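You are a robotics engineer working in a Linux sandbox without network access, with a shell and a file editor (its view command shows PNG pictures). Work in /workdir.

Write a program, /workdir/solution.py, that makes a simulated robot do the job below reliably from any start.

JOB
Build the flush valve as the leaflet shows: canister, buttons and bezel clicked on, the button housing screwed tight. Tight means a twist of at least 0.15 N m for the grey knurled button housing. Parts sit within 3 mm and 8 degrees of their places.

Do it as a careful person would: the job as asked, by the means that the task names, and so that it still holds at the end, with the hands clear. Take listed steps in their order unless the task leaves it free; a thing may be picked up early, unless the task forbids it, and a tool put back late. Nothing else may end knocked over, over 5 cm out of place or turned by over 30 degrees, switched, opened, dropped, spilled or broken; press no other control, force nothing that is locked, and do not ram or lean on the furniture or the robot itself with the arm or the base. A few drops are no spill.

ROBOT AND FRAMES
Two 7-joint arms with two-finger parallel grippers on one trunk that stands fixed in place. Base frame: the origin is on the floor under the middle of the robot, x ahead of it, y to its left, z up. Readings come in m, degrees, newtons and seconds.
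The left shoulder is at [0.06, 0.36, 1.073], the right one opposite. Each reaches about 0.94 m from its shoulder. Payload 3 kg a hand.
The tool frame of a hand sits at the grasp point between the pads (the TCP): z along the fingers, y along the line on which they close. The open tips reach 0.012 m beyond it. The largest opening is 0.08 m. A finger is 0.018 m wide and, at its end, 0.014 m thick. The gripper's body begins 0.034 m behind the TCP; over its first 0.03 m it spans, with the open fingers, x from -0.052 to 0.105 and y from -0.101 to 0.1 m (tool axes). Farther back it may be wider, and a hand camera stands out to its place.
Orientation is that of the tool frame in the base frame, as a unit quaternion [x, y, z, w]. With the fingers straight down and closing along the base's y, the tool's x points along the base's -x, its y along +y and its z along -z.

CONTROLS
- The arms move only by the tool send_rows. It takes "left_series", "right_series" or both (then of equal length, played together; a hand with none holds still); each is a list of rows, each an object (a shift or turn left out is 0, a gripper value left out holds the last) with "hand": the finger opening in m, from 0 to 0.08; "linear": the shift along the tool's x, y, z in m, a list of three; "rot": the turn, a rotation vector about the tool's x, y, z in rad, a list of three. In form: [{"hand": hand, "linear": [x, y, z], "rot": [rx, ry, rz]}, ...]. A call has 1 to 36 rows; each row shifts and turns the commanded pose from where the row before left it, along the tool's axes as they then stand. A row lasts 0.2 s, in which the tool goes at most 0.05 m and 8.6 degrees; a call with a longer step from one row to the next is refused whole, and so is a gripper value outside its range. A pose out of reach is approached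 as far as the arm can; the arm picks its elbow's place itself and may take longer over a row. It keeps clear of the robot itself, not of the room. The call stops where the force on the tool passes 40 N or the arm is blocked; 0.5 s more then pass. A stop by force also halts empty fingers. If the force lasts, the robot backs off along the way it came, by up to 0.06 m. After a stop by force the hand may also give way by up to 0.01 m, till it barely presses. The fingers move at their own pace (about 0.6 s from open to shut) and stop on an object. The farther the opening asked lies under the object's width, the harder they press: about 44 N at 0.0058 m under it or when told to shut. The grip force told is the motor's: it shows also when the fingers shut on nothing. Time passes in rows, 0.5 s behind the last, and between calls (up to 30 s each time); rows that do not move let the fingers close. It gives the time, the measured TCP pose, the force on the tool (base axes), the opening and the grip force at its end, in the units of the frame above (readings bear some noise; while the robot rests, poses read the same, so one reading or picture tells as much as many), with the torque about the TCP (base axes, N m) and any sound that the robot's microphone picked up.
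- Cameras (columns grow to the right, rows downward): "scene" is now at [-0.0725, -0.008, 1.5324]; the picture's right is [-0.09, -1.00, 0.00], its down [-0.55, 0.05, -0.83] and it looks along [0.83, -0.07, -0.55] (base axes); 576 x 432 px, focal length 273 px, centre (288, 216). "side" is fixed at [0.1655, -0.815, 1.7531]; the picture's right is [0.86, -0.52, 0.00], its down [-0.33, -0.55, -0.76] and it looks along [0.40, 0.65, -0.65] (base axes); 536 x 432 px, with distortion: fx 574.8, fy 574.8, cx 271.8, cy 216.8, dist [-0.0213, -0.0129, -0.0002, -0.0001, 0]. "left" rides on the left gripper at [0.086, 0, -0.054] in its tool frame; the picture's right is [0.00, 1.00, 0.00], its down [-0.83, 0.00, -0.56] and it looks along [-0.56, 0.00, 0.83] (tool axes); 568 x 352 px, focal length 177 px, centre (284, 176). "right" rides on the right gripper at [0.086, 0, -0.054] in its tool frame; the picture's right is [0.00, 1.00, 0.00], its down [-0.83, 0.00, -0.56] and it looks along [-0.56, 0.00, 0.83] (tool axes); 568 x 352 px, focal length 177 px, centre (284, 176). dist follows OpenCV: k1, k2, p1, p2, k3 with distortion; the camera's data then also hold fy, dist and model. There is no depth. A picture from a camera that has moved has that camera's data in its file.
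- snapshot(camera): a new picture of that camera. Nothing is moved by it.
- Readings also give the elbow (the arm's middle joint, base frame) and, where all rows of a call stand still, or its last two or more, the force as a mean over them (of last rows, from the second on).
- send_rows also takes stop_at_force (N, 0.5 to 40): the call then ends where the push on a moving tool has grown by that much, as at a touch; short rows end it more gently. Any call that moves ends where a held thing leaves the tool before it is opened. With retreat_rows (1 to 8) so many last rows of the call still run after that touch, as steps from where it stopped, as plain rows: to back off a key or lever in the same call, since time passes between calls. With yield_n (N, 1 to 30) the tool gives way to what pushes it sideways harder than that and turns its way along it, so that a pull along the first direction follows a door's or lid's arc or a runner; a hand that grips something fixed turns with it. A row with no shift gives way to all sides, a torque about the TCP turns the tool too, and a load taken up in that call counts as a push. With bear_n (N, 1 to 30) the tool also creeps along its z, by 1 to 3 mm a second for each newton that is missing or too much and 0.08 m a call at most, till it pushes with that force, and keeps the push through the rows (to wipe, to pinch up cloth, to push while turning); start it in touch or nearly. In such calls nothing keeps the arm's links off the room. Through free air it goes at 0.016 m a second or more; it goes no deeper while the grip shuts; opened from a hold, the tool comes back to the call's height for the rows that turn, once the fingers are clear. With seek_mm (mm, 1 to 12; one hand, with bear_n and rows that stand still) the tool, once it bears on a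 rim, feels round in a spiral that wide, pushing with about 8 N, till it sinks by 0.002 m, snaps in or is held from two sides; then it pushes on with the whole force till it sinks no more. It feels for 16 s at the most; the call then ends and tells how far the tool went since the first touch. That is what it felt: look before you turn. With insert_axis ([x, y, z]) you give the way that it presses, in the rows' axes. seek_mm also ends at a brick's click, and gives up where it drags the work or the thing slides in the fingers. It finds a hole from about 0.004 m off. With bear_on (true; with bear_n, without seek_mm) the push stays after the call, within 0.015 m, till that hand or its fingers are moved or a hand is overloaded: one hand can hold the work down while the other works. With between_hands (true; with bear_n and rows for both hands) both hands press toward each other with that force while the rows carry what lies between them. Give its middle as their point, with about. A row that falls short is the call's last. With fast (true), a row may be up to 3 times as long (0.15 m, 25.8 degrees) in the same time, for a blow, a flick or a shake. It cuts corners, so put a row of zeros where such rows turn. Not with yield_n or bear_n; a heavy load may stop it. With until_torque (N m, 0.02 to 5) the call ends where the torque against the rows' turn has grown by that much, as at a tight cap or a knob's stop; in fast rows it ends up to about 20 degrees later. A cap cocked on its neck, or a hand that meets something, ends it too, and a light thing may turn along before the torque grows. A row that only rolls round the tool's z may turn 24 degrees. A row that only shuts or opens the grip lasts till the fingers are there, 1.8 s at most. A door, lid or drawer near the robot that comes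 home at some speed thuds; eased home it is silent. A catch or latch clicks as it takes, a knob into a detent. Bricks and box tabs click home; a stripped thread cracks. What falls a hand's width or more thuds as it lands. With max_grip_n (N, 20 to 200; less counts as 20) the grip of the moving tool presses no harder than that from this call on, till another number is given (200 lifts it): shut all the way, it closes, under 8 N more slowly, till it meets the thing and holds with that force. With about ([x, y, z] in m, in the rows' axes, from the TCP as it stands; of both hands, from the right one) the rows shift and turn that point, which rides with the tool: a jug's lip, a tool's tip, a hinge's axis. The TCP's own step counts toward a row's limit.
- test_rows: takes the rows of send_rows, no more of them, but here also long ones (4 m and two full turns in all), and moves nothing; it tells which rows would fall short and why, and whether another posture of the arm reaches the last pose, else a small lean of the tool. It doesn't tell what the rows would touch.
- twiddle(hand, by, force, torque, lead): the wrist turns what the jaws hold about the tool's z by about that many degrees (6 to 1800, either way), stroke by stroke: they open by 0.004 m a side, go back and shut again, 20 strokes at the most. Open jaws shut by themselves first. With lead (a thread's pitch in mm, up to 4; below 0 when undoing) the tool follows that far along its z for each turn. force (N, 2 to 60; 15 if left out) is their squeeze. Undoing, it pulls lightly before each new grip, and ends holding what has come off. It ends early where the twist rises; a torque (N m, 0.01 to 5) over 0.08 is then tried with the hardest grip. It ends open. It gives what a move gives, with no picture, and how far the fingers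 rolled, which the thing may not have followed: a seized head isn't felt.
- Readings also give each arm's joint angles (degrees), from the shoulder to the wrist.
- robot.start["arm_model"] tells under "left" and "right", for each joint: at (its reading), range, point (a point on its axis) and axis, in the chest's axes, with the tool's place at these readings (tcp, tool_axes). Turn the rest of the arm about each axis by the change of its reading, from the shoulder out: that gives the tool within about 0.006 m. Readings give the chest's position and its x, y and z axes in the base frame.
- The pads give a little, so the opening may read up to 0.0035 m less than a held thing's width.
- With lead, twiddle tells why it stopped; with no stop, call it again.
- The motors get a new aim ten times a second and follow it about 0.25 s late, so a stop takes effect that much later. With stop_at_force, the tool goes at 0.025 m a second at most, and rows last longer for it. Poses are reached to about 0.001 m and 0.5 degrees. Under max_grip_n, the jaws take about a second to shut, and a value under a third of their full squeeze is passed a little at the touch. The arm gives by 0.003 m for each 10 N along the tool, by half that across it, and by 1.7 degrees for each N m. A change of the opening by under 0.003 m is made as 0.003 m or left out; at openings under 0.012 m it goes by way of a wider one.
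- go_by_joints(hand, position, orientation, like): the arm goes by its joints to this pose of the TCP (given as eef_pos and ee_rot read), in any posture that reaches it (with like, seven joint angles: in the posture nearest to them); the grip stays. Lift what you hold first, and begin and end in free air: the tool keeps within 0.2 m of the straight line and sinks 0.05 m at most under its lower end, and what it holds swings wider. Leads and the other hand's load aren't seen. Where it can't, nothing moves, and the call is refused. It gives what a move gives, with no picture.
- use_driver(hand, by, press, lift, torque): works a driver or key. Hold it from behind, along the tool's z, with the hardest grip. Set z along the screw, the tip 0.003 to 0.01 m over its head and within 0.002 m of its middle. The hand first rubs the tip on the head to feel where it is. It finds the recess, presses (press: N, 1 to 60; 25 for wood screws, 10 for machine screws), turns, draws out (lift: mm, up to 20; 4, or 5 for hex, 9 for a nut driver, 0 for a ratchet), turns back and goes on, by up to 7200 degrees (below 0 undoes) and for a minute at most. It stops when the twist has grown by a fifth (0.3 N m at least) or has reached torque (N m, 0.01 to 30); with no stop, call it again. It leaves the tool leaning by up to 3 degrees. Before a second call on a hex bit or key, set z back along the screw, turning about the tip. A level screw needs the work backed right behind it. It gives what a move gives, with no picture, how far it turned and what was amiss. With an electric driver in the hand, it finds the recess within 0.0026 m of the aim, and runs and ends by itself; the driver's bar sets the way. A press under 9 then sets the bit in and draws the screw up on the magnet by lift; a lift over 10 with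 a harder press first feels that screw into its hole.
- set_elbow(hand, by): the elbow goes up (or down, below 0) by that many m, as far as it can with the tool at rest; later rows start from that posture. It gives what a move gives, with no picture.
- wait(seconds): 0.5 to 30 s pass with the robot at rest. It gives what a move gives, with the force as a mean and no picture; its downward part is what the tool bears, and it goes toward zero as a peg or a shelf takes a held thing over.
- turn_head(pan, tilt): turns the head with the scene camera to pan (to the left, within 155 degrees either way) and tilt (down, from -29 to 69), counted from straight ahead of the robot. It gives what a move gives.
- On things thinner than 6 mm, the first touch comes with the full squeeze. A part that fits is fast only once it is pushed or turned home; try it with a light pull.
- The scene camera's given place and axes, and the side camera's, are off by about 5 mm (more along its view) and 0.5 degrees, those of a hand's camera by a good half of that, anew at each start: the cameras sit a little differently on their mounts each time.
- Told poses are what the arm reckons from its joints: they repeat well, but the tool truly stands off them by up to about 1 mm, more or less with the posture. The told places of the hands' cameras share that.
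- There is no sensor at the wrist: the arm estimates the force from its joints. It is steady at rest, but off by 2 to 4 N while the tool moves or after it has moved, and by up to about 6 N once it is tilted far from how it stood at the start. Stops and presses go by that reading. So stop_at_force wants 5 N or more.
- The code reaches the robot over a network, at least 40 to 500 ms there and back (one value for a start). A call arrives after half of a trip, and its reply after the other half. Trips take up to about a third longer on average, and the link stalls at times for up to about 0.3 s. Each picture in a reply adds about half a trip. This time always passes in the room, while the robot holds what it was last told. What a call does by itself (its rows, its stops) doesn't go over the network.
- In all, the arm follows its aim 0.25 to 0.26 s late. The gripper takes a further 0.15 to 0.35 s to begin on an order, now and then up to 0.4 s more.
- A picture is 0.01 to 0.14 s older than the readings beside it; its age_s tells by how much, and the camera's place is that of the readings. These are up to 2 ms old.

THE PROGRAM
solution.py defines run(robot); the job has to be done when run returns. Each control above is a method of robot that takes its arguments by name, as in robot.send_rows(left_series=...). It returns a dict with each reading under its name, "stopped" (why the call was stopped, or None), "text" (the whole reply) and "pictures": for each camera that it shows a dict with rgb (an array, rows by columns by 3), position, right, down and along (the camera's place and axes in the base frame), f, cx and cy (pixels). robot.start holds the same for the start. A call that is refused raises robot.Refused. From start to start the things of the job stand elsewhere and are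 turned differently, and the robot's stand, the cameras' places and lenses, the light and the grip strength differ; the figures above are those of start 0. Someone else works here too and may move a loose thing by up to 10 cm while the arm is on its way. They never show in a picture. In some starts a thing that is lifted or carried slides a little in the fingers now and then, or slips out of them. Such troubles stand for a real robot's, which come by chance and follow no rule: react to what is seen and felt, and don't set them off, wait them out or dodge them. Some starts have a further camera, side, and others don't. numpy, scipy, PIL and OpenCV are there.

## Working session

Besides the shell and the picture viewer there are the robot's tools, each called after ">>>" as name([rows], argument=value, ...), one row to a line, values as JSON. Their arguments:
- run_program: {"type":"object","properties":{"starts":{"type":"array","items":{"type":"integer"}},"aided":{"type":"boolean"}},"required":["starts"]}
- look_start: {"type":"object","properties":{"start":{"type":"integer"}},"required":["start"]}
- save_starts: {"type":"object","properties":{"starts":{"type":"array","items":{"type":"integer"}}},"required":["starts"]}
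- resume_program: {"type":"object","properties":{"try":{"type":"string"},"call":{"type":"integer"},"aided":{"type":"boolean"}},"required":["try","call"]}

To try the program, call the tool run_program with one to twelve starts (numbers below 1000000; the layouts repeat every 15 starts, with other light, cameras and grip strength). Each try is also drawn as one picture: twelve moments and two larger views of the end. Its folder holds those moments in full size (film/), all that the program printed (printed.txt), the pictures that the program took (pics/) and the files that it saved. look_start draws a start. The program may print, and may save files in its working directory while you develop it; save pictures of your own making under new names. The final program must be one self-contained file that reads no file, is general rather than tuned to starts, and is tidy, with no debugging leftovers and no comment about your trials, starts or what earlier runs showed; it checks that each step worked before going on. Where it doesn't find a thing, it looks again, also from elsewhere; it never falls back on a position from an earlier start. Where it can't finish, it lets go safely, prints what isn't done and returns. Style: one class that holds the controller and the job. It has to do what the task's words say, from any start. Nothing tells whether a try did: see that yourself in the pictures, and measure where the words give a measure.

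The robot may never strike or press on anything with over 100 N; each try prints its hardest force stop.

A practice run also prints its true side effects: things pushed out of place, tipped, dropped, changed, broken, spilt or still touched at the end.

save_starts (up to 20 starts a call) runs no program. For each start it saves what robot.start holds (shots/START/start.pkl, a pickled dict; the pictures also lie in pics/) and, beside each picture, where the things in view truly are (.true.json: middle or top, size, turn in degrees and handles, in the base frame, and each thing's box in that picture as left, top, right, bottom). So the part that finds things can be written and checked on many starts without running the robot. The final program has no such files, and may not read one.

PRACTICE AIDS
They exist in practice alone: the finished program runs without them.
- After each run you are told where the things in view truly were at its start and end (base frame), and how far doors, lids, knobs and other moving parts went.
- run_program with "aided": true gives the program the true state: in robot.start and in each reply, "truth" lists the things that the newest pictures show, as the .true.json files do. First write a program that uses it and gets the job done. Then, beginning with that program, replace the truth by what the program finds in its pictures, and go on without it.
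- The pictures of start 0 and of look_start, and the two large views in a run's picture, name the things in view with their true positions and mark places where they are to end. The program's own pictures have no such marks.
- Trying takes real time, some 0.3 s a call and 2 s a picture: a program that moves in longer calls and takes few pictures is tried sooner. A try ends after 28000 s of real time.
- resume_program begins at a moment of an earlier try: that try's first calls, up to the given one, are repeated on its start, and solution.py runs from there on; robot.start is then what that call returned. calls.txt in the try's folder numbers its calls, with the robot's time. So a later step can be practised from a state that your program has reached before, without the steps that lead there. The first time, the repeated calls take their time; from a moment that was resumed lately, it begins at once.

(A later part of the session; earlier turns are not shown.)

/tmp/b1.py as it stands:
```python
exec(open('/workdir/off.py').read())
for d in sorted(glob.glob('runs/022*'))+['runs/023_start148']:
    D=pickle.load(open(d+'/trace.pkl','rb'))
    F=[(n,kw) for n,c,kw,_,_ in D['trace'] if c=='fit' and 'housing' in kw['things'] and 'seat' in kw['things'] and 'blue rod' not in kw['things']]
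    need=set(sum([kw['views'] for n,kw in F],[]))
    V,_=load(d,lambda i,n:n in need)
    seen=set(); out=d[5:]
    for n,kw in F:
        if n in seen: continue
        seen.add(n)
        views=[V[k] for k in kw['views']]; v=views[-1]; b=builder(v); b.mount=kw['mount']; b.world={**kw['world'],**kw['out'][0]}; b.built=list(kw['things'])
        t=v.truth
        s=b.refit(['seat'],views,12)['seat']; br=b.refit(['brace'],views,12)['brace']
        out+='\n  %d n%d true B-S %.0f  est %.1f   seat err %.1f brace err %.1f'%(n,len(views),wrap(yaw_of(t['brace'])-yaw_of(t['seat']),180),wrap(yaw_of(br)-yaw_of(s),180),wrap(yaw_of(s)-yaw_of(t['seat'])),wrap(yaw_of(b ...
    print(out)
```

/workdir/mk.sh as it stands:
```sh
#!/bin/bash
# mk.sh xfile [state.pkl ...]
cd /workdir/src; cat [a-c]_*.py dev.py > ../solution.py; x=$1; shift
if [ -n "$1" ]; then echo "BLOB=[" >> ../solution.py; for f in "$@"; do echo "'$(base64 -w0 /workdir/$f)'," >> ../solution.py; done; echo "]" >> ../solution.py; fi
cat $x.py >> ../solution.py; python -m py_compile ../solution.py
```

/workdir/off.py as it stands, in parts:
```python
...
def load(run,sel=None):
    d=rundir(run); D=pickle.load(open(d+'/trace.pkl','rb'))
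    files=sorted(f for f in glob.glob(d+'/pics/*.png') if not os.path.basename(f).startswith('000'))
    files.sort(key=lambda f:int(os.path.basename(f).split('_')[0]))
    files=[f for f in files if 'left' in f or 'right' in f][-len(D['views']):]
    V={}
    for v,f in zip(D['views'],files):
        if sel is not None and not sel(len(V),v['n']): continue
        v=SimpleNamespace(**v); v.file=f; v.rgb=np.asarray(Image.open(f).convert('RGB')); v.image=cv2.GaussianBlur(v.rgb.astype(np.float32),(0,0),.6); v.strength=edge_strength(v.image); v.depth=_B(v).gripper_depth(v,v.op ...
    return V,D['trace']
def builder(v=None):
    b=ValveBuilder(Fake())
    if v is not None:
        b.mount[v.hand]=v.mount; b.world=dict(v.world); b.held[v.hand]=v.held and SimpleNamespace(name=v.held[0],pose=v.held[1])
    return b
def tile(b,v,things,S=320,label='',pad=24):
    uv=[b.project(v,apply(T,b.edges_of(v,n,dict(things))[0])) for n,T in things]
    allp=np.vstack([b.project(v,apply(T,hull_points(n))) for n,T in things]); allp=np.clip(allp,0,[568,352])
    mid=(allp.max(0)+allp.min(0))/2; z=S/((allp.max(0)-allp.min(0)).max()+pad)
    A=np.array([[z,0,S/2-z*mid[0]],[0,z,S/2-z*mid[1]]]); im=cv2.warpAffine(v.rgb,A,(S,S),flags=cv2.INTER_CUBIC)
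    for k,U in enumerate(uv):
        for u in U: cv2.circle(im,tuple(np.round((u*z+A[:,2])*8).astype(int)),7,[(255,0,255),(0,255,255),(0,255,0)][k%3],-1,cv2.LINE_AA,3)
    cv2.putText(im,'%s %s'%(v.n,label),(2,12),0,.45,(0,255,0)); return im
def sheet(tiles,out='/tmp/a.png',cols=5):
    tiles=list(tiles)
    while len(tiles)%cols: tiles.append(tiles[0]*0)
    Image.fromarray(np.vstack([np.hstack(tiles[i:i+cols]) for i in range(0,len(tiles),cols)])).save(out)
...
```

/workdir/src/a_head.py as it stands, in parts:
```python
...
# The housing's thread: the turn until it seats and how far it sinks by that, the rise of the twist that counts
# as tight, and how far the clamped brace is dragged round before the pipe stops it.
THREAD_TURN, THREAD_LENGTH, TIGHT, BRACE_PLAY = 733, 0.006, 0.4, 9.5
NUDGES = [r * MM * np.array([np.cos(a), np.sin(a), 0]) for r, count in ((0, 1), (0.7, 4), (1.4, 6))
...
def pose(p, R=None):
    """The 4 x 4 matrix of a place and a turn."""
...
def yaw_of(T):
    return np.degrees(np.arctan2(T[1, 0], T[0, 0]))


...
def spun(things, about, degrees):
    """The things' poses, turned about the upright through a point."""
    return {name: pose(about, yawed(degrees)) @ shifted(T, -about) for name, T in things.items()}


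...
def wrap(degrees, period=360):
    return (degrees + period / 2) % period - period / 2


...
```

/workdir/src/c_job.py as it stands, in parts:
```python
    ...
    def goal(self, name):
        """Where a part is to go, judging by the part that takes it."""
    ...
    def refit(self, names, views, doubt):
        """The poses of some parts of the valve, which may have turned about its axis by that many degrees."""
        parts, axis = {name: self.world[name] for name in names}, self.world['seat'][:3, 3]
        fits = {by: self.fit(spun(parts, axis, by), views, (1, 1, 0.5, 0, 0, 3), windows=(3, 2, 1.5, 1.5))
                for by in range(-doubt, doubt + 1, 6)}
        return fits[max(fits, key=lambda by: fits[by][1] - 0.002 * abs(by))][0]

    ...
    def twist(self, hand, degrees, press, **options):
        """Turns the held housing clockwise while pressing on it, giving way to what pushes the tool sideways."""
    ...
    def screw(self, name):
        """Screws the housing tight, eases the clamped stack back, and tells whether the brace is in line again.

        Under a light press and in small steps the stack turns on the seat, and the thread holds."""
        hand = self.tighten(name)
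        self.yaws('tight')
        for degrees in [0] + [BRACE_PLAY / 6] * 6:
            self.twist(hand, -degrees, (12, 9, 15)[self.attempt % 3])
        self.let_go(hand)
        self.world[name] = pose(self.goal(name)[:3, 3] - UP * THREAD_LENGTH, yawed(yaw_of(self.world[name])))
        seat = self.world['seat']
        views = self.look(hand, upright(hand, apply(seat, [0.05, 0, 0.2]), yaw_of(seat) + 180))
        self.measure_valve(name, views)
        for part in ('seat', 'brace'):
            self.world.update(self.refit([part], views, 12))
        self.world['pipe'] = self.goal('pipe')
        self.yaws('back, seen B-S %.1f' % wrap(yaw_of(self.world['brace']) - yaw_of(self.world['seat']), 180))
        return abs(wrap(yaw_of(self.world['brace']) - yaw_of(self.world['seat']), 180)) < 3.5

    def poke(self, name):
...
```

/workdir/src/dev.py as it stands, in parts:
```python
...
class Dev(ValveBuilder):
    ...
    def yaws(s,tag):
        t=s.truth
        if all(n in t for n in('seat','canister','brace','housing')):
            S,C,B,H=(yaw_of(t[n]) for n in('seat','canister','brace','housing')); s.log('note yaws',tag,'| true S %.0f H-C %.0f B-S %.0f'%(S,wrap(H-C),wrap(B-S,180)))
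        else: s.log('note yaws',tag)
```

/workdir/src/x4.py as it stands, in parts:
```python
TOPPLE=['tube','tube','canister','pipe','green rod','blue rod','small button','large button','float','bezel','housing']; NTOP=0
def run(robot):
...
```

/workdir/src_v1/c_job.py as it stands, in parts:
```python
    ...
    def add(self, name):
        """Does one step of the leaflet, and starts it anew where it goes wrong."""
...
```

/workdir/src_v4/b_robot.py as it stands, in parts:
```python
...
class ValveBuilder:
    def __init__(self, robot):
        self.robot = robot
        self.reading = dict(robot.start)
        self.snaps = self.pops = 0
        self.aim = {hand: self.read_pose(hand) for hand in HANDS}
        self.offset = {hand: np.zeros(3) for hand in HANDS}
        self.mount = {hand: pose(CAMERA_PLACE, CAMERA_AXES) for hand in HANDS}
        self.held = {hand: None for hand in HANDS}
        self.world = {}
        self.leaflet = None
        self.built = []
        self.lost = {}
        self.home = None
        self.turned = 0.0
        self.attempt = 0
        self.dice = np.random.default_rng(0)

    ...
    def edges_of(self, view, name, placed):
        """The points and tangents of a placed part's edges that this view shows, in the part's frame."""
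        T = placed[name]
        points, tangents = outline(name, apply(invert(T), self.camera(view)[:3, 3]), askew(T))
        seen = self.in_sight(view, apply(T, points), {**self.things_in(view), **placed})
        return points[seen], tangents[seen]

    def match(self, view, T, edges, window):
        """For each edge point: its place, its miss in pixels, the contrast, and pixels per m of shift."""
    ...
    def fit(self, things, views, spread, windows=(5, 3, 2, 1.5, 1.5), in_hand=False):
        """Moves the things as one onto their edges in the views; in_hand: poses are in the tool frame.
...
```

```bash
cd /workdir && python - <<'EOF'
p='src/c_job.py'; s=open(p).read()
s=s.replace("for by in range(-doubt, doubt + 1, 6)}","for by in range(-doubt, doubt + 1, 2)}")
s=s.replace('''        for degrees in [0] + [BRACE_PLAY / 6] * 6:
            self.twist(hand, -degrees, (12, 9, 15)[self.attempt % 3])
''','''        for degrees in [0] + [self.drag / 9] * 9:
            self.twist(hand, -degrees, (12, 14, 17, 9)[self.attempt % 4])
''')
s=s.replace('''        self.yaws('back, seen B-S %.1f' % wrap(yaw_of(self.world['brace']) - yaw_of(self.world['seat']), 180))
        return abs(wrap(yaw_of(self.world['brace']) - yaw_of(self.world['seat']), 180)) < 3.5
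''','''        askance = wrap(yaw_of(self.world['brace']) - yaw_of(self.world['seat']), 180)
        self.yaws('back, seen B-S %.1f' % askance)
        self.drag = np.clip(self.drag - askance, BRACE_DRAG - 5, BRACE_DRAG + 5)
        return abs(askance) < 3.5 + 0.5 * self.attempt
''')
open(p,'w').write(s)
p='src/a_head.py'; s=open(p).read()
s=s.replace('''as tight, and how far the clamped brace is dragged round before the pipe stops it.
THREAD_TURN, THREAD_LENGTH, TIGHT, BRACE_PLAY = 733, 0.006, 0.4, 9.5''','''as tight, and how far the hand turns on while the clamped brace is dragged round against the pipe.
THREAD_TURN, THREAD_LENGTH, TIGHT, BRACE_DRAG = 733, 0.006, 0.4, 13''')
open(p,'w').write(s)
p='src/b_robot.py'; s=open(p).read()
s=s.replace("        self.turned = 0.0\n","        self.turned = 0.0\n        self.drag = BRACE_DRAG\n")
open(p,'w').write(s)
EOF
cat > /tmp/b4.py <<'EOF'
exec(open('/workdir/off.py').read())
V,tr=load('029_start148',lambda i,n:333<n<341 or 367<n<376)
F={n:kw for n,c,kw,_,_ in tr[::-1] if c=='fit' and n in(340,375) and 'seat' in kw['things'] and 'housing' in kw['things']}
for n,kw in F.items():
    views=[V[k] for k in kw['views']]; v=views[-1]; b=builder(v); b.mount=kw['mount']; b.world={**kw['world'],**kw['out'][0]}; t=v.truth
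    t0=time.time(); s=b.refit(['seat'],views,12)['seat']; br=b.refit(['brace'],views,12)['brace']
    print(n,wrap(yaw_of(s)-yaw_of(t['seat'])),wrap(yaw_of(br)-yaw_of(t['brace']),180),time.time()-t0)
    print([ '%d:%.2f'%(by,b.fit(spun({'seat':s},s[:3,3],by),views,(1,1,.5,0,0,3),windows=(3,2,1.5,1.5))[1]) for by in range(-12,13,2)])
EOF
python /tmp/b4.py; python /tmp/b1.py 2>&1 | awk '{ if ($1 ~ /start/) print; else if (($7-$5)^2>6) print }'
```

```text
375 0.7590303801333675 0.5722660145645619 0.9629843235015869
['-12:0.52', '-10:0.51', '-8:0.53', '-6:0.49', '-4:0.55', '-2:0.58', '0:0.61', '2:0.52', '4:0.59', '6:0.44', '8:0.44', '10:0.48', '12:0.44']
340 -0.043085684354110754 -0.41119026693259286 0.9612064361572266
['-12:0.37', '-10:0.46', '-8:0.42', '-6:0.39', '-4:0.46', '-2:0.53', '0:0.61', '2:0.55', '4:0.42', '6:0.43', '8:0.41', '10:0.43', '12:0.35']
022_start141
022_start142
022_start143
  372 n3 true B-S -9  est 6.6   seat err 2.8 brace err 18.3
  398 n3 true B-S -9  est 6.7   seat err -5.9 brace err 9.8
022_start144
  376 n3 true B-S -9  est -6.4   seat err -1.9 brace err 0.7
022_start145
022_start146
  384 n3 true B-S -7  est -13.6   seat err 8.4 brace err 1.9
022_start147
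  358 n3 true B-S -10  est -2.3   seat err -4.3 brace err 3.4
  381 n3 true B-S -10  est 2.1   seat err 1.2 brace err 13.3
022_start148
023_start148
```

```bash
cd /workdir && sed -i "s/    print(\[ '%d:%.2f'.*/    print(['%d:%.1f %.2f'%(by,wrap(yaw_of(f['seat'])-yaw_of(t['seat'])),sh) for by in range(-12,13,2) for f,sh in [b.fit(spun({'seat':s},s[:3,3],by),views,(1,1,.5,0,0,3),windows=(3,2,1.5,1.5))]])/" /tmp/b4.py && python /tmp/b4.py && ./mk.sh x4
```

```text
375 0.7590303801333675 0.5722660145645619 0.9202768802642822
['-12:-11.1 0.52', '-10:-8.9 0.51', '-8:-7.0 0.53', '-6:-4.8 0.49', '-4:-3.3 0.55', '-2:-0.9 0.58', '0:1.0 0.61', '2:2.8 0.52', '4:4.7 0.59', '6:6.5 0.44', '8:9.0 0.44', '10:10.7 0.48', '12:13.0 0.44']
340 -0.043085684354110754 -0.41119026693259286 0.9409830570220947
['-12:-11.2 0.37', '-10:-9.2 0.46', '-8:-8.1 0.42', '-6:-5.3 0.39', '-4:-3.3 0.46', '-2:-0.9 0.53', '0:0.4 0.61', '2:2.7 0.55', '4:4.1 0.42', '6:6.0 0.43', '8:8.7 0.41', '10:10.4 0.43', '12:12.2 0.35']
```

```bash
cd /workdir && cat > /tmp/b5.py <<'EOF'
exec(open('/workdir/off.py').read())
V,tr=load('029_start148',lambda i,n:333<n<341 or 367<n<376)
F={n:kw for n,c,kw,_,_ in tr[::-1] if c=='fit' and n in(340,375) and 'seat' in kw['things'] and 'housing' in kw['things']}
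for n,kw in F.items():
    views=[V[k] for k in kw['views']]; v=views[-1]; b=builder(v); b.mount=kw['mount']; b.world={**kw['world'],**kw['out'][0]}; t=v.truth
    s=b.refit(['seat'],views,12)['seat']; s=pose(s[:3,3],t['seat'][:3,:3]); o=[]
    for by in np.arange(-10,10.1,1):
        T=spun({'seat':s},s[:3,3],by)['seat']; b.world['seat']=T; b.world['pipe']=b.goal('pipe'); tot=0;cnt=0;sh=0
        for v in views:
            e=b.edges_of(v,'seat',{'seat':T}); k=np.hypot(e[0][:,0]-.058,e[0][:,1])<.0195; e=(e[0][k],e[1][k])
            p,miss,c,_=b.match(v,T,e,1.5); tot+=(np.sqrt(c)*np.exp(-miss**2/.5)).sum(); cnt+=len(miss); sh+=((abs(miss)<.7)&(c>5)).sum()
        o.append('%d:%.2f/%.2f'%(by,tot/cnt,sh/cnt))
    print(n,cnt,*o)
EOF
python /tmp/b5.py
```

```text
375 364 -10:1.19/0.33 -9:1.34/0.34 -8:1.37/0.36 -7:1.61/0.42 -6:1.52/0.39 -5:1.51/0.34 -4:2.20/0.45 -3:2.33/0.45 -2:1.99/0.36 -1:2.46/0.45 0:2.80/0.49 1:2.90/0.49 2:2.51/0.50 3:2.23/0.47 4:2.13/0.50 5:2.13/0.48 6:1.48/0.33 7:1.41/0.34 8:1.52/0.38 9:1.50/0.35 10:1.36/0.36
340 363 -10:1.24/0.36 -9:1.33/0.37 -8:1.27/0.33 -7:1.46/0.35 -6:1.62/0.35 -5:1.80/0.34 -4:2.24/0.44 -3:2.01/0.35 -2:2.19/0.38 -1:3.15/0.54 0:3.48/0.61 1:3.09/0.54 2:2.80/0.59 3:2.47/0.54 4:1.96/0.42 5:1.72/0.37 6:1.40/0.28 7:1.30/0.27 8:1.58/0.41 9:1.54/0.42 10:1.43/0.40
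```

```bash
cd /workdir && cat > /tmp/b6.py <<'EOF'
exec(open('/workdir/off.py').read())
def evidence(b,things,views):
    tot=cnt=0
    for v in views:
        for n,T in things.items():
            e=b.edges_of(v,n,things)
            if len(e[0]):
                _,miss,c,_=b.match(v,T,e,1.5); tot+=(np.sqrt(c)*np.exp(-2*miss**2)).sum(); cnt+=len(miss)
    return tot/max(cnt,20)
E={k:[] for k in('seat','brace','housing')}
for d in sorted(glob.glob('runs/022*'))+['runs/023_start148','runs/029_start148']:
    D=pickle.load(open(d+'/trace.pkl','rb'))
    F=[(n,kw) for n,c,kw,_,_ in D['trace'] if c=='fit' and 'housing' in kw['things'] and 'seat' in kw['things'] and 'blue rod' not in kw['things']]
    need=set(sum([kw['views'] for n,kw in F],[]))
    V,_=load(d,lambda i,n:n in need)
    seen=set()
    for n,kw in F:
        if n in seen: continue
        seen.add(n)
        views=[V[k] for k in kw['views']]; v=views[-1]; b=builder(v); b.mount=kw['mount']; b.world={**kw['world'],**kw['out'][0]}; t=v.truth
        for nm in E:
            R=[(by,*b.fit(spun({nm:b.world[nm]},b.world['seat'][:3,3],by),views,(1,1,.5,0,0,3),windows=(3,2,1.5,1.5))) for by in range(-12,13,2)]
            err=lambda r:wrap(yaw_of(r[1][nm])-yaw_of(t[nm]),180)
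            ev=[evidence(b,r[1],views) for r in R]
            E[nm].append((err(max(R,key=lambda r:r[2]-.002*abs(r[0]))),err(R[int(np.argmax(ev))]),err(R[int(np.argmax([e*(1-.004*abs(r[0])) for e,r in zip(ev,R)]))])))
for nm,e in E.items():
    e=np.array(e); print(nm,len(e),'rms',np.sqrt((e**2).mean(0)),'>2.5',(abs(e)>2.5).sum(0),'median',np.median(abs(e),0)); print(e[(abs(e)>2.5).any(1)].T)
EOF
time python /tmp/b6.py
```

```text
seat 53 rms [1.76 2.96 1.77] >2.5 [4 7 4] median [0.67 0.65 0.6 ]
[[  0.21   0.14  -0.24   2.75  -5.92   8.44  -4.3   -0.52  -1.62]
 [ -6.94 -11.82  -9.43  -0.36   2.03  -5.34  -4.3   10.32  -2.53]
 [ -6.94   0.14  -7.36  -0.36   2.03  -3.76  -4.3   -0.52  -1.62]]
brace 53 rms [3.54 2.58 2.58] >2.5 [5 5 5] median [0.78 0.78 0.8 ]
[[18.34  9.82  3.11  3.4  13.31 -0.94]
 [ 4.58  9.82  8.47  3.4  -1.11 10.75]
 [ 4.58  9.82  8.47  3.4  -1.11 10.75]]
housing 53 rms [2.7  2.62 2.63] >2.5 [6 6 5] median [0.52 0.46 0.52]
[[ 10.56 -11.79  -5.81  -6.68   4.02  -2.96  -1.71]
 [ 10.56 -11.79  -5.81  -6.     2.66  -0.08  -3.08]
 [ 10.56 -11.79  -5.81  -6.68   1.48  -0.08  -3.91]]
real	1m46.645s
user	1m46.440s
sys	0m0.266s
```

```bash
cd /workdir && cat > /tmp/b7.py <<'EOF'
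exec(open('/workdir/off.py').read())
tiles=[]
for d in sorted(glob.glob('runs/022*'))+['runs/023_start148','runs/029_start148']:
    D=pickle.load(open(d+'/trace.pkl','rb'))
    F=[(n,kw) for n,c,kw,_,_ in D['trace'] if c=='fit' and 'housing' in kw['things'] and 'seat' in kw['things']]
    need=set(sum([kw['views'] for n,kw in F],[]))
    V,_=load(d,lambda i,n:n in need)
    seen=set()
    for n,kw in F:
        if n in seen: continue
        seen.add(n)
        views=[V[k] for k in kw['views']]; v=views[-1]; b=builder(v); b.mount=kw['mount']; b.world={**kw['world'],**kw['out'][0]}; t=v.truth
        names=list(kw['things']); names=names[names.index('housing'):]
        R=[(by,*b.fit(spun({k:b.world[k] for k in names},b.world['seat'][:3,3],by),views,(1,1,.5,0,0,3),windows=(3,2,1.5,1.5))) for by in range(-12,13,2)]
        err=lambda r:wrap(yaw_of(r[1]['housing'])-yaw_of(t['housing']))
        r=max(R,key=lambda r:r[2]-.002*abs(r[0]))
        if abs(err(r))>2.2:
            print(d[5:],n,names[-1],v.held and v.held[0],'err %.1f'%err(r),' '.join('%.0f:%.2f'%(err(x),x[2]) for x in R))
            tiles+=[tile(b,u,list(r[1].items()),250) for u in views[-2:]]
sheet(tiles,cols=6)
EOF
time python /tmp/b7.py
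```

```text
022_start143 372 housing green rod err 10.6 -16:0.39 -13:0.37 -11:0.39 -10:0.38 -8:0.38 -5:0.41 -3:0.39 -1:0.41 1:0.41 4:0.41 6:0.39 8:0.41 11:0.45
022_start143 398 green rod blue rod err -4.0 -15:0.42 -13:0.43 -12:0.45 -10:0.47 -8:0.46 -5:0.50 -4:0.51 -3:0.51 -1:0.48 1:0.45 4:0.44 5:0.43 7:0.42
022_start143 441 green rod blue rod err -5.4 -29:0.35 -26:0.35 -24:0.38 -22:0.38 -19:0.41 -17:0.41 -16:0.42 -13:0.45 -11:0.54 -10:0.54 -8:0.57 -6:0.58 -5:0.59
022_start143 490 green rod blue rod err -5.6 -28:0.48 -26:0.47 -24:0.46 -21:0.48 -20:0.48 -18:0.47 -15:0.47 -12:0.53 -10:0.57 -9:0.58 -7:0.60 -6:0.64 -5:0.64
022_start146 346 housing green rod err 4.0 -12:0.40 -9:0.45 -8:0.50 -6:0.53 -5:0.53 -4:0.56 -2:0.57 0:0.57 1:0.58 3:0.57 4:0.59 5:0.57 6:0.56
022_start146 384 green rod blue rod err -2.5 -11:0.59 -8:0.64 -5:0.72 -4:0.75 -3:0.78 -3:0.80 -1:0.78 1:0.75 2:0.75 3:0.74 5:0.69 7:0.64 10:0.60
022_start146 499 small button large button err 3.6 -11:0.56 -9:0.57 -6:0.59 -4:0.64 -2:0.69 -0:0.70 1:0.70 2:0.73 4:0.75 5:0.70 7:0.65 9:0.63 11:0.58
022_start148 447 large button bezel err 2.3 -9:0.63 -8:0.64 -6:0.66 -2:0.73 1:0.81 2:0.84 2:0.86 3:0.86 3:0.85 4:0.82 7:0.72 10:0.69 12:0.70
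029_start148 340 housing None err -3.0 -14:0.63 -12:0.63 -9:0.65 -6:0.69 -4:0.71 -3:0.74 -1:0.73 -0:0.73 1:0.73 2:0.73 4:0.69 6:0.67 8:0.62
real	0m59.376s
user	0m59.065s
sys	0m0.375s
```

View /tmp/a.png

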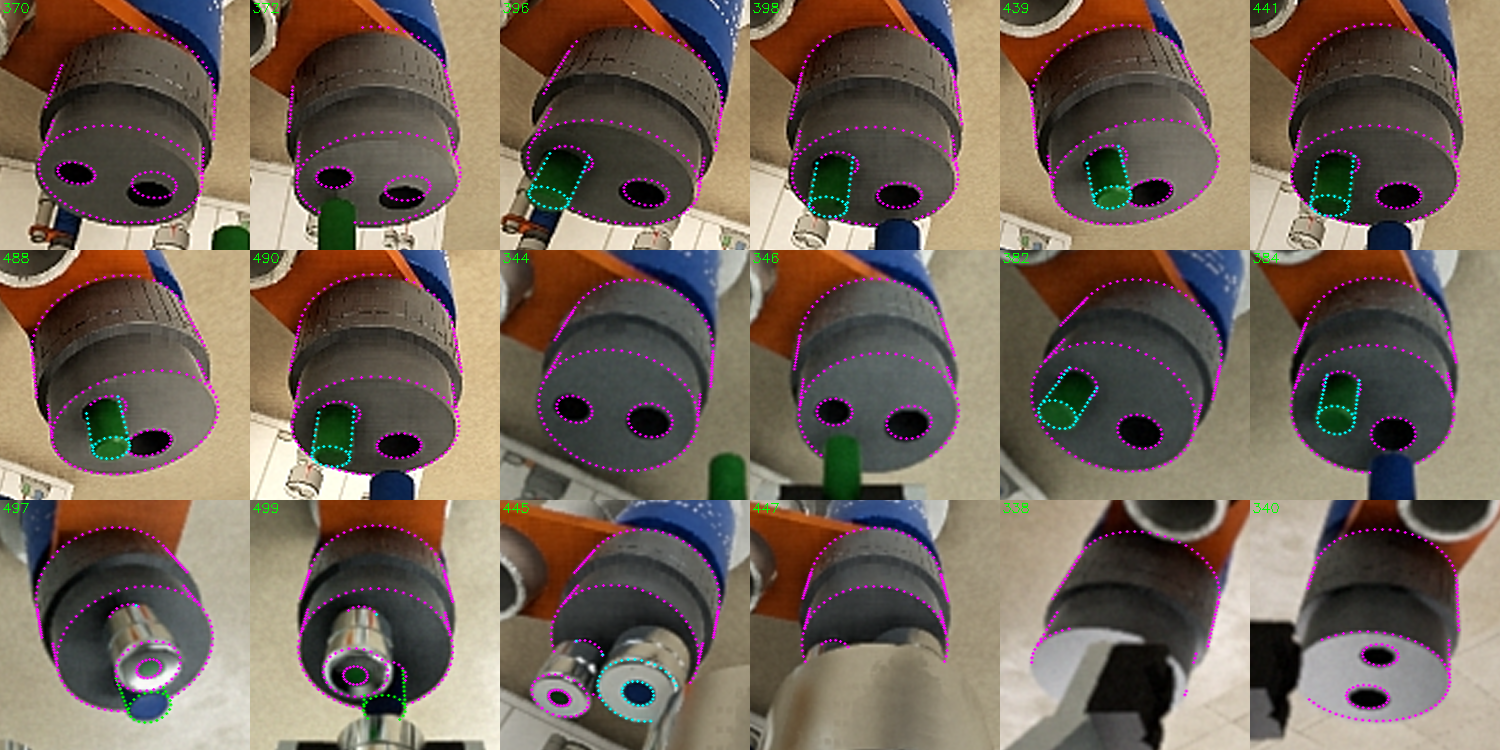

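```bash
cd /workdir && cat > /tmp/b8.py <<'EOF'
exec(open('/workdir/off.py').read())
VAR={'now':(2,(1,1,.5,0,0,3),(3,2,1.5,1.5)),'w5':(4,(1,1,.5,0,0,3),(5,3,2,1.5,1.5)),'w8':(4,(1,1,.5,0,0,3),(8,6,4,3,2,1.5,1.5)),'w8b':(6,(1,1,.5,0,0,3),(8,8,6,6,4,3,2,1.5))}
out={k:{v:[] for v in VAR} for k in('housing','seat','brace')}
for d in sorted(glob.glob('runs/022_start14[3678]'))+['runs/029_start148']:
    D=pickle.load(open(d+'/trace.pkl','rb'))
    F=[(n,kw) for n,c,kw,_,_ in D['trace'] if c=='fit' and 'housing' in kw['things'] and 'seat' in kw['things']]
    need=set(sum([kw['views'] for n,kw in F],[]))
    V,_=load(d,lambda i,n:n in need)
    seen=set()
    for n,kw in F:
        if n in seen: continue
        seen.add(n)
        views=[V[k] for k in kw['views']]; v=views[-1]; b=builder(v); b.mount=kw['mount']; b.world={**kw['world'],**kw['out'][0]}; t=v.truth
        names=list(kw['things']); names=names[names.index('housing'):]
        for grp in [names]+([['seat'],['brace']] if len(names)==1 else []):
          for k,(st,sp,w) in VAR.items():
            R=[(by,*b.fit(spun({q:b.world[q] for q in grp},b.world['seat'][:3,3],by),views,sp,windows=w)) for by in range(-12,13,st)]
            r=max(R,key=lambda r:r[2]-.002*abs(r[0])); out[grp[0]][k].append((wrap(yaw_of(r[1][grp[0]])-yaw_of(t[grp[0]]),180),r[2]))
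for g in out:
  for k,e in out[g].items():
    e=np.array(e); print(g,k,len(e),'rms %.2f median %.2f >2.5: %d share %.3f min %.2f'%(np.sqrt((e[:,0]**2).mean()),np.median(abs(e[:,0])),(abs(e[:,0])>2.5).sum(),e[:,1].mean(),e[:,1].min()))
EOF
time python /tmp/b8.py
```

```text
housing now 45 rms 2.47 median 0.93 >2.5: 8 share 0.797 min 0.45
housing w5 45 rms 2.08 median 0.91 >2.5: 6 share 0.817 min 0.45
housing w8 45 rms 2.29 median 0.87 >2.5: 8 share 0.829 min 0.67
housing w8b 45 rms 2.22 median 0.74 >2.5: 7 share 0.830 min 0.67
seat now 22 rms 1.45 median 0.81 >2.5: 2 share 0.685 min 0.51
seat w5 22 rms 1.06 median 0.66 >2.5: 2 share 0.690 min 0.51
seat w8 22 rms 1.85 median 0.74 >2.5: 3 share 0.707 min 0.51
seat w8b 22 rms 1.63 median 0.85 >2.5: 4 share 0.701 min 0.56
brace now 22 rms 4.08 median 0.69 >2.5: 3 share 0.639 min 0.32
brace w5 22 rms 2.58 median 0.66 >2.5: 5 share 0.639 min 0.31
brace w8 22 rms 1.01 median 0.85 >2.5: 0 share 0.739 min 0.54
brace w8b 22 rms 1.12 median 0.92 >2.5: 0 share 0.763 min 0.62
real	3m31.225s
user	3m30.352s
sys	0m0.284s
```

```bash
cd /workdir && python - <<'EOF'
p='src/c_job.py'; s=open(p).read()
s=s.replace('''        fits = {by: self.fit(spun(parts, axis, by), views, (1, 1, 0.5, 0, 0, 3), windows=(3, 2, 1.5, 1.5))
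                for by in range(-doubt, doubt + 1, 2)}
''','''        windows = (8, 8, 6, 6, 4, 3, 2, 1.5) if doubt else (3, 2, 1.5, 1.5)
        fits = {by: self.fit(spun(parts, axis, by), views, (1, 1, 0.5, 0, 0, 3), windows)
                for by in range(-doubt, doubt + 1, 4)}
''')
open(p,'w').write(s)
EOF
./mk.sh x4
```

```text
(no output)
```

>>> run_program(starts=[149,150,151,152,153,154,155,156], aided=true)

```text
start 149: the program ran to its end; ended at 855 s after 485 calls; force stops 0; side effects: none; picture: runs/030_start149/film.png
truly, at the start (base frame, m): valve seat middle [0.74, -0.047, 0.782], turned -101.0 degrees; red seal washer middle [0.799, -0.198, 0.761], turned -75.0 degrees; black piston tube middle [0.887, 0.116, 0.792], turned -83.0 degrees; yellow float middle [0.787, 0.071, 0.756], turned -73.0 degrees; steel weight ring middle [0.676, 0.08, 0.745], turned -92.0 degrees; white overflow pipe middle [0.835, -0.333, 0.81], turned -75.0 degrees; orange pipe brace middle [0.743, 0.352, 0.745], turned -93.0 degrees; blue push rod middle [0.813, -0.251, 0.763], turned -75.0 degrees; green push rod middle [0.823, -0.29, 0.763], turned -75.0 degrees; blue valve canister middle [0.856, 0.264, 0.796], turned -72.0 degrees; grey knurled button housing middle [0.587, 0.25, 0.76], turned -106.0 degrees; large flush button middle [0.593, -0.117, 0.749], turned -105.0 degrees; small flush button middle [0.714, -0.264, 0.749], turned -58.0 degrees; chrome button bezel middle [0.639, -0.26, 0.756], turned -114.0 degrees; valve parts board middle [0.817, -0.266, 0.755], turned -75.0 degrees
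truly, at the end (base frame, m): valve seat middle [0.711, -0.031, 0.782], turned -101.0 degrees; red seal washer middle [0.714, -0.016, 0.779], turned -36.0 degrees; black piston tube middle [0.714, -0.016, 0.834], turned -84.0 degrees; yellow float middle [0.714, -0.016, 0.802], turned -114.0 degrees; steel weight ring middle [0.714, -0.016, 0.823], turned -72.0 degrees; white overflow pipe middle [0.704, -0.074, 0.824], turned 2.0 degrees; orange pipe brace middle [0.71, -0.044, 0.866], turned 82.0 degrees; blue push rod middle [0.715, -0.006, 0.91], turned -42.0 degrees; green push rod middle [0.712, -0.029, 0.91], turned -54.0 degrees; blue valve canister middle [0.714, -0.016, 0.832], turned -93.0 degrees; grey knurled button housing middle [0.714, -0.016, 0.891], turned -97.0 degrees; large flush button middle [0.715, -0.006, 0.925], turned -61.0 degrees; small flush button middle [0.712, -0.029, 0.925], turned -5.0 degrees; chrome button bezel middle [0.714, -0.016, 0.912], turned -98.0 degrees; valve parts board middle [0.817, -0.265, 0.755], turned -75.0 degrees
canister: the canister is not where it was
done 854.6 5 1

start 150: the program ran to its end; ended at 1067 s after 498 calls; force stops 0; side effects: none; picture: runs/030_start150/film.png
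truly, at the start (base frame, m): valve seat middle [0.748, 0.018, 0.782], turned -122.0 degrees; red seal washer middle [0.796, -0.209, 0.761], turned -96.0 degrees; black piston tube middle [0.863, 0.108, 0.792], turned -74.0 degrees; yellow float middle [0.704, 0.176, 0.756], turned -95.0 degrees; steel weight ring middle [0.631, 0.098, 0.745], turned -100.0 degrees; white overflow pipe middle [0.781, -0.349, 0.81], turned -96.0 degrees; orange pipe brace middle [0.713, 0.311, 0.745], turned -80.0 degrees; blue push rod middle [0.79, -0.264, 0.763], turned -96.0 degrees; green push rod middle [0.786, -0.304, 0.763], turned -96.0 degrees; blue valve canister middle [0.808, 0.308, 0.796], turned -116.0 degrees; grey knurled button housing middle [0.593, 0.28, 0.76], turned -95.0 degrees; large flush button middle [0.647, -0.113, 0.749], turned -114.0 degrees; small flush button middle [0.713, -0.237, 0.749], turned -81.0 degrees; chrome button bezel middle [0.575, -0.167, 0.756], turned -99.0 degrees; valve parts board middle [0.789, -0.279, 0.755], turned -96.0 degrees
truly, at the end (base frame, m): valve seat middle [0.718, -0.006, 0.782], turned -122.0 degrees; red seal washer middle [0.726, 0.007, 0.779], turned -88.0 degrees; black piston tube middle [0.726, 0.006, 0.834], turned -85.0 degrees; yellow float middle [0.727, 0.006, 0.802], turned -109.0 degrees; steel weight ring middle [0.726, 0.006, 0.823], turned -98.0 degrees; white overflow pipe middle [0.696, -0.043, 0.824], turned -32.0 degrees; orange pipe brace middle [0.711, -0.019, 0.866], turned 59.0 degrees; blue push rod middle [0.731, 0.014, 0.91], turned -76.0 degrees; green push rod middle [0.719, -0.006, 0.91], turned -77.0 degrees; blue valve canister middle [0.726, 0.006, 0.832], turned -137.0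 degrees; grey knurled button housing middle [0.726, 0.006, 0.891], turned -120.0 degrees; large flush button middle [0.731, 0.014, 0.925], turned -123.0 degrees; small flush button middle [0.719, -0.006, 0.925], turned -71.0 degrees; chrome button bezel middle [0.726, 0.006, 0.912], turned -119.0 degrees; valve parts board middle [0.789, -0.279, 0.755], turned -96.0 degrees
brace: the brace slipped out of the fingers
brace: the brace slipped out of the fingers
done 1066.8 5 1

start 151: the program ran to its end; ended at 996 s after 516 calls; force stops 0; side effects: none; picture: runs/030_start151/film.png
truly, at the start (base frame, m): valve seat middle [0.749, -0.016, 0.782], turned -57.0 degrees; red seal washer middle [0.801, -0.245, 0.761], turned -94.0 degrees; black piston tube middle [0.932, 0.15, 0.792], turned -123.0 degrees; yellow float middle [0.712, 0.119, 0.756], turned -93.0 degrees; steel weight ring middle [0.624, 0.054, 0.745], turned -52.0 degrees; white overflow pipe middle [0.792, -0.385, 0.81], turned -94.0 degrees; orange pipe brace middle [0.724, 0.266, 0.745], turned -121.0 degrees; blue push rod middle [0.798, -0.3, 0.763], turned -94.0 degrees; green push rod middle [0.795, -0.34, 0.763], turned -94.0 degrees; blue valve canister middle [0.827, 0.283, 0.796], turned -67.0 degrees; grey knurled button housing middle [0.581, 0.314, 0.76], turned -75.0 degrees; large flush button middle [0.834, -0.134, 0.749], turned -76.0 degrees; small flush button middle [0.673, -0.238, 0.749], turned -90.0 degrees; chrome button bezel middle [0.586, -0.119, 0.756], turned -84.0 degrees; valve parts board middle [0.797, -0.315, 0.755], turned -94.0 degrees; leaflet middle [0.987, -0.127, 0.873], turned -90.0 degrees
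truly, at the end (base frame, m): valve seat middle [0.75, -0.015, 0.782], turned -56.0 degrees; red seal washer middle [0.741, -0.003, 0.779], turned -106.0 degrees; black piston tube middle [0.741, -0.002, 0.834], turned -129.0 degrees; yellow float middle [0.741, -0.002, 0.802], turned -88.0 degrees; steel weight ring middle [0.742, -0.003, 0.823], turned -48.0 degrees; white overflow pipe middle [0.775, -0.049, 0.824], turned -146.0 degrees; orange pipe brace middle [0.758, -0.026, 0.866], turned 124.0 degrees; blue push rod middle [0.736, 0.006, 0.91], turned -110.0 degrees; green push rod middle [0.749, -0.014, 0.91], turned -70.0 degrees; blue valve canister middle [0.741, -0.002, 0.832], turned -81.0 degrees; grey knurled button housing middle [0.741, -0.002, 0.891], turned -56.0 degrees; large flush button middle [0.736, 0.006, 0.925], turned -102.0 degrees; small flush button middle [0.749, -0.014, 0.925], turned 33.0 degrees; chrome button bezel middle [0.741, -0.002, 0.912], turned -57.0 degrees; valve parts board middle [0.797, -0.315, 0.755], turned -94.0 degrees
canister: the canister slipped out of the fingers
done 996.1 4 0

start 152: the program ran to its end; ended at 874 s after 474 calls; force stops 0; side effects: none; picture: runs/030_start152/film.png
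truly, at the start (base frame, m): valve seat middle [0.709, 0.003, 0.782], turned -82.0 degrees; red seal washer middle [0.849, -0.187, 0.761], turned -89.0 degrees; black piston tube middle [0.823, 0.183, 0.792], turned -109.0 degrees; yellow float middle [0.595, 0.073, 0.756], turned -108.0 degrees; steel weight ring middle [0.653, 0.14, 0.745], turned -94.0 degrees; white overflow pipe middle [0.852, -0.327, 0.81], turned -89.0 degrees; orange pipe brace middle [0.747, 0.302, 0.745], turned -68.0 degrees; blue push rod middle [0.85, -0.242, 0.763], turned -89.0 degrees; green push rod middle [0.851, -0.282, 0.763], turned -89.0 degrees; blue valve canister middle [0.911, 0.174, 0.796], turned -87.0 degrees; grey knurled button housing middle [0.61, 0.32, 0.76], turned -66.0 degrees; large flush button middle [0.778, -0.101, 0.749], turned -61.0 degrees; small flush button middle [0.776, -0.205, 0.749], turned -83.0 degrees; chrome button bezel middle [0.611, -0.249, 0.756], turned -95.0 degrees; valve parts board middle [0.85, -0.257, 0.755], turned -89.0 degrees; leaflet middle [1.016, -0.092, 0.873], turned -84.0 degrees
truly, at the end (base frame, m): valve seat middle [0.709, 0.003, 0.782], turned -81.0 degrees; red seal washer middle [0.708, 0.018, 0.779], turned -80.0 degrees; black piston tube middle [0.707, 0.018, 0.834], turned -120.0 degrees; yellow float middle [0.707, 0.018, 0.802], turned -136.0 degrees; steel weight ring middle [0.707, 0.017, 0.823], turned -95.0 degrees; white overflow pipe middle [0.717, -0.039, 0.824], turned 9.0 degrees; orange pipe brace middle [0.711, -0.01, 0.866], turned -79.0 degrees; blue push rod middle [0.705, 0.028, 0.91], turned -40.0 degrees; blue valve canister middle [0.706, 0.019, 0.832], turned -91.0 degrees; grey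 knurled button housing middle [0.706, 0.019, 0.891], turned -81.0 degrees; large flush button middle [0.705, 0.028, 0.925], turned -112.0 degrees; small flush button middle [0.709, 0.006, 0.925], turned -15.0 degrees; chrome button bezel middle [0.706, 0.019, 0.912], turned -80.0 degrees; valve parts board middle [0.85, -0.257, 0.755], turned -89.0 degrees
float: the float is not where it was
done 873.8 5 1

start 153: the program ran to its end; ended at 1110 s after 535 calls; force stops 0; side effects: none; picture: runs/030_start153/film.png
truly, at the start (base frame, m): valve seat middle [0.72, -0.008, 0.782], turned -77.0 degrees; red seal washer middle [0.861, -0.191, 0.761], turned -93.0 degrees; black piston tube middle [0.827, 0.12, 0.792], turned -91.0 degrees; yellow float middle [0.733, 0.151, 0.756], turned -83.0 degrees; steel weight ring middle [0.648, 0.143, 0.745], turned -105.0 degrees; white overflow pipe middle [0.855, -0.33, 0.81], turned -93.0 degrees; orange pipe brace middle [0.669, 0.301, 0.745], turned -85.0 degrees; blue push rod middle [0.859, -0.246, 0.763], turned -93.0 degrees; green push rod middle [0.857, -0.286, 0.763], turned -93.0 degrees; blue valve canister middle [0.853, 0.26, 0.796], turned -74.0 degrees; grey knurled button housing middle [0.596, 0.283, 0.76], turned -94.0 degrees; large flush button middle [0.786, -0.112, 0.749], turned -113.0 degrees; small flush button middle [0.784, -0.24, 0.749], turned -113.0 degrees; chrome button bezel middle [0.63, -0.139, 0.756], turned -53.0 degrees; valve parts board middle [0.858, -0.261, 0.755], turned -93.0 degrees
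truly, at the end (base frame, m): valve seat middle [0.72, -0.006, 0.782], turned -78.0 degrees; red seal washer middle [0.717, 0.008, 0.779], turned -81.0 degrees; black piston tube middle [0.717, 0.008, 0.834], turned -98.0 degrees; yellow float middle [0.717, 0.008, 0.802], turned -15.0 degrees; steel weight ring middle [0.716, 0.008, 0.823], turned -113.0 degrees; white overflow pipe middle [0.729, -0.048, 0.824], turned 12.0 degrees; orange pipe brace middle [0.721, -0.021, 0.866], turned -78.0 degrees; blue valve canister middle [0.716, 0.008, 0.832], turned -98.0 degrees; grey knurled button housing middle [0.716, 0.008, 0.891], turned -83.0 degrees; large flush button middle [0.715, 0.017, 0.925], turned -166.0 degrees; small flush button middle [0.718, -0.005, 0.925], turned -27.0 degrees; chrome button bezel middle [0.716, 0.008, 0.912], turned -84.0 degrees; valve parts board middle [0.858, -0.261, 0.755], turned -92.0 degrees
float: the float slipped out of the fingers
float: the float has been moved
done 1110.3 5 1

start 154: the program ran to its end; ended at 809 s after 458 calls; force stops 0; side effects: none; picture: runs/030_start154/film.png
truly, at the start (base frame, m): valve seat middle [0.721, -0.014, 0.782], turned -102.0 degrees; red seal washer middle [0.837, -0.17, 0.761], turned -82.0 degrees; black piston tube middle [0.836, 0.088, 0.792], turned -70.0 degrees; yellow float middle [0.706, 0.166, 0.756], turned -118.0 degrees; steel weight ring middle [0.601, 0.076, 0.745], turned -98.0 degrees; white overflow pipe middle [0.857, -0.309, 0.81], turned -82.0 degrees; orange pipe brace middle [0.722, 0.295, 0.745], turned -85.0 degrees; blue push rod middle [0.845, -0.224, 0.763], turned -82.0 degrees; green push rod middle [0.851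, -0.264, 0.763], turned -82.0 degrees; blue valve canister middle [0.823, 0.274, 0.796], turned -73.0 degrees; grey knurled button housing middle [0.616, 0.282, 0.76], turned -108.0 degrees; large flush button middle [0.586, -0.122, 0.749], turned -54.0 degrees; small flush button middle [0.815, -0.107, 0.749], turned -57.0 degrees; chrome button bezel middle [0.614, -0.26, 0.756], turned -110.0 degrees; valve parts board middle [0.847, -0.239, 0.755], turned -82.0 degrees
truly, at the end (base frame, m): valve seat middle [0.72, -0.011, 0.782], turned -102.0 degrees; red seal washer middle [0.723, 0.003, 0.779], turned -53.0 degrees; black piston tube middle [0.722, 0.003, 0.834], turned -82.0 degrees; yellow float middle [0.723, 0.003, 0.802], turned -142.0 degrees; steel weight ring middle [0.723, 0.003, 0.823], turned -66.0 degrees; white overflow pipe middle [0.712, -0.054, 0.824], turned -12.0 degrees; orange pipe brace middle [0.716, -0.024, 0.866], turned -103.0 degrees; blue push rod middle [0.726, 0.012, 0.91], turned -57.0 degrees; blue valve canister middle [0.723, 0.003, 0.832], turned -99.0 degrees; grey knurled button housing middle [0.723, 0.003, 0.891], turned -105.0 degrees; large flush button middle [0.726, 0.012, 0.925], turned -39.0 degrees; small flush button middle [0.719, -0.009, 0.925], turned -3.0 degrees; chrome button bezel middle [0.723, 0.003, 0.912], turned -107.0 degrees; valve parts board middle [0.847, -0.239, 0.755], turned -82.0 degrees
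ring: the ring is not where it was
done 808.8 5 1

start 155: the program ran to its end; ended at 901 s after 473 calls; force stops 0; side effects: none; picture: runs/030_start155/film.png
truly, at the start (base frame, m): valve seat middle [0.751, 0.03, 0.782], turned -125.0 degrees; red seal washer middle [0.837, -0.105, 0.761], turned -103.0 degrees; black piston tube middle [0.857, 0.207, 0.792], turned -86.0 degrees; yellow float middle [0.748, 0.169, 0.756], turned -82.0 degrees; steel weight ring middle [0.621, 0.128, 0.745], turned -101.0 degrees; white overflow pipe middle [0.805, -0.241, 0.81], turned -103.0 degrees; orange pipe brace middle [0.762, 0.34, 0.745], turned -63.0 degrees; blue push rod middle [0.824, -0.159, 0.763], turned -103.0 degrees; green push rod middle [0.815, -0.198, 0.763], turned -103.0 degrees; blue valve canister middle [0.932, 0.164, 0.796], turned -99.0 degrees; grey knurled button housing middle [0.612, 0.246, 0.76], turned -63.0 degrees; large flush button middle [0.623, -0.056, 0.749], turned -108.0 degrees; small flush button middle [0.735, -0.13, 0.749], turned -75.0 degrees; chrome button bezel middle [0.576, -0.127, 0.756], turned -91.0 degrees; valve parts board middle [0.821, -0.173, 0.755], turned -103.0 degrees; leaflet middle [1.076, -0.133, 0.873], turned -98.0 degrees
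truly, at the end (base frame, m): valve seat middle [0.722, 0.006, 0.782], turned -123.0 degrees; red seal washer middle [0.73, 0.019, 0.779], turned -86.0 degrees; black piston tube middle [0.73, 0.018, 0.834], turned -98.0 degrees; yellow float middle [0.73, 0.018, 0.802], turned -95.0 degrees; steel weight ring middle [0.73, 0.018, 0.823], turned -84.0 degrees; white overflow pipe middle [0.699, -0.031, 0.824], turned -61.0 degrees; orange pipe brace middle [0.715, -0.006, 0.866], turned 56.0 degrees; blue push rod middle [0.736, 0.026, 0.91], turned -95.0 degrees; green push rod middle [0.723, 0.007, 0.91], turned -89.0 degrees; blue valve canister middle [0.731, 0.018, 0.832], turned -113.0 degrees; grey knurled button housing middle [0.731, 0.018, 0.891], turned -125.0 degrees; large flush button middle [0.736, 0.026, 0.925], turned -93.0 degrees; small flush button middle [0.723, 0.007, 0.925], turned -130.0 degrees; chrome button bezel middle [0.731, 0.018, 0.912], turned -124.0 degrees; valve parts board middle [0.821, -0.173, 0.755], turned -103.0 degrees
done 900.9 5 1

start 156: the program ran to its end; ended at 1043 s after 590 calls; force stops 0; side effects: none; picture: runs/030_start156/film.png
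truly, at the start (base frame, m): valve seat middle [0.777, 0.001, 0.782], turned -110.0 degrees; red seal washer middle [0.848, -0.248, 0.761], turned -111.0 degrees; black piston tube middle [0.861, 0.143, 0.792], turned -81.0 degrees; yellow float middle [0.703, 0.192, 0.756], turned -88.0 degrees; steel weight ring middle [0.578, 0.107, 0.745], turned -74.0 degrees; white overflow pipe middle [0.798, -0.379, 0.81], turned -111.0 degrees; orange pipe brace middle [0.788, 0.297, 0.745], turned -90.0 degrees; blue push rod middle [0.828, -0.3, 0.763], turned -111.0 degrees; green push rod middle [0.814, -0.337, 0.763], turned -111.0 degrees; blue valve canister middle [0.872, 0.253, 0.796], turned -99.0 degrees; grey knurled button housing middle [0.636, 0.256, 0.76], turned -90.0 degrees; large flush button middle [0.734, -0.11, 0.749], turned -93.0 degrees; small flush button middle [0.718, -0.217, 0.749], turned -91.0 degrees; chrome button bezel middle [0.6, -0.133, 0.756], turned -107.0 degrees
truly, at the end (base frame, m): valve seat middle [0.749, 0.011, 0.782], turned -109.0 degrees; red seal washer middle [0.754, 0.026, 0.779], turned -91.0 degrees; black piston tube middle [0.754, 0.026, 0.834], turned -120.0 degrees; yellow float middle [0.754, 0.026, 0.802], turned -108.0 degrees; steel weight ring middle [0.754, 0.026, 0.823], turned -72.0 degrees; white overflow pipe middle [0.735, -0.03, 0.824], turned -44.0 degrees; orange pipe brace middle [0.744, -0.001, 0.866], turned -110.0 degrees; blue push rod middle [0.758, 0.035, 0.91], turned -87.0 degrees; blue valve canister middle [0.754, 0.027, 0.832], turned -128.0 degrees; grey knurled button housing middle [0.754, 0.027, 0.891], turned -119.0 degrees; large flush button middle [0.758, 0.035, 0.925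], turned -140.0 degrees; small flush button middle [0.747, 0.015, 0.925], turned -60.0 degrees; chrome button bezel middle [0.754, 0.027, 0.912], turned -118.0 degrees; valve parts board middle [0.823, -0.314, 0.755], turned -111.0 degrees
done 1042.9 5 1
```

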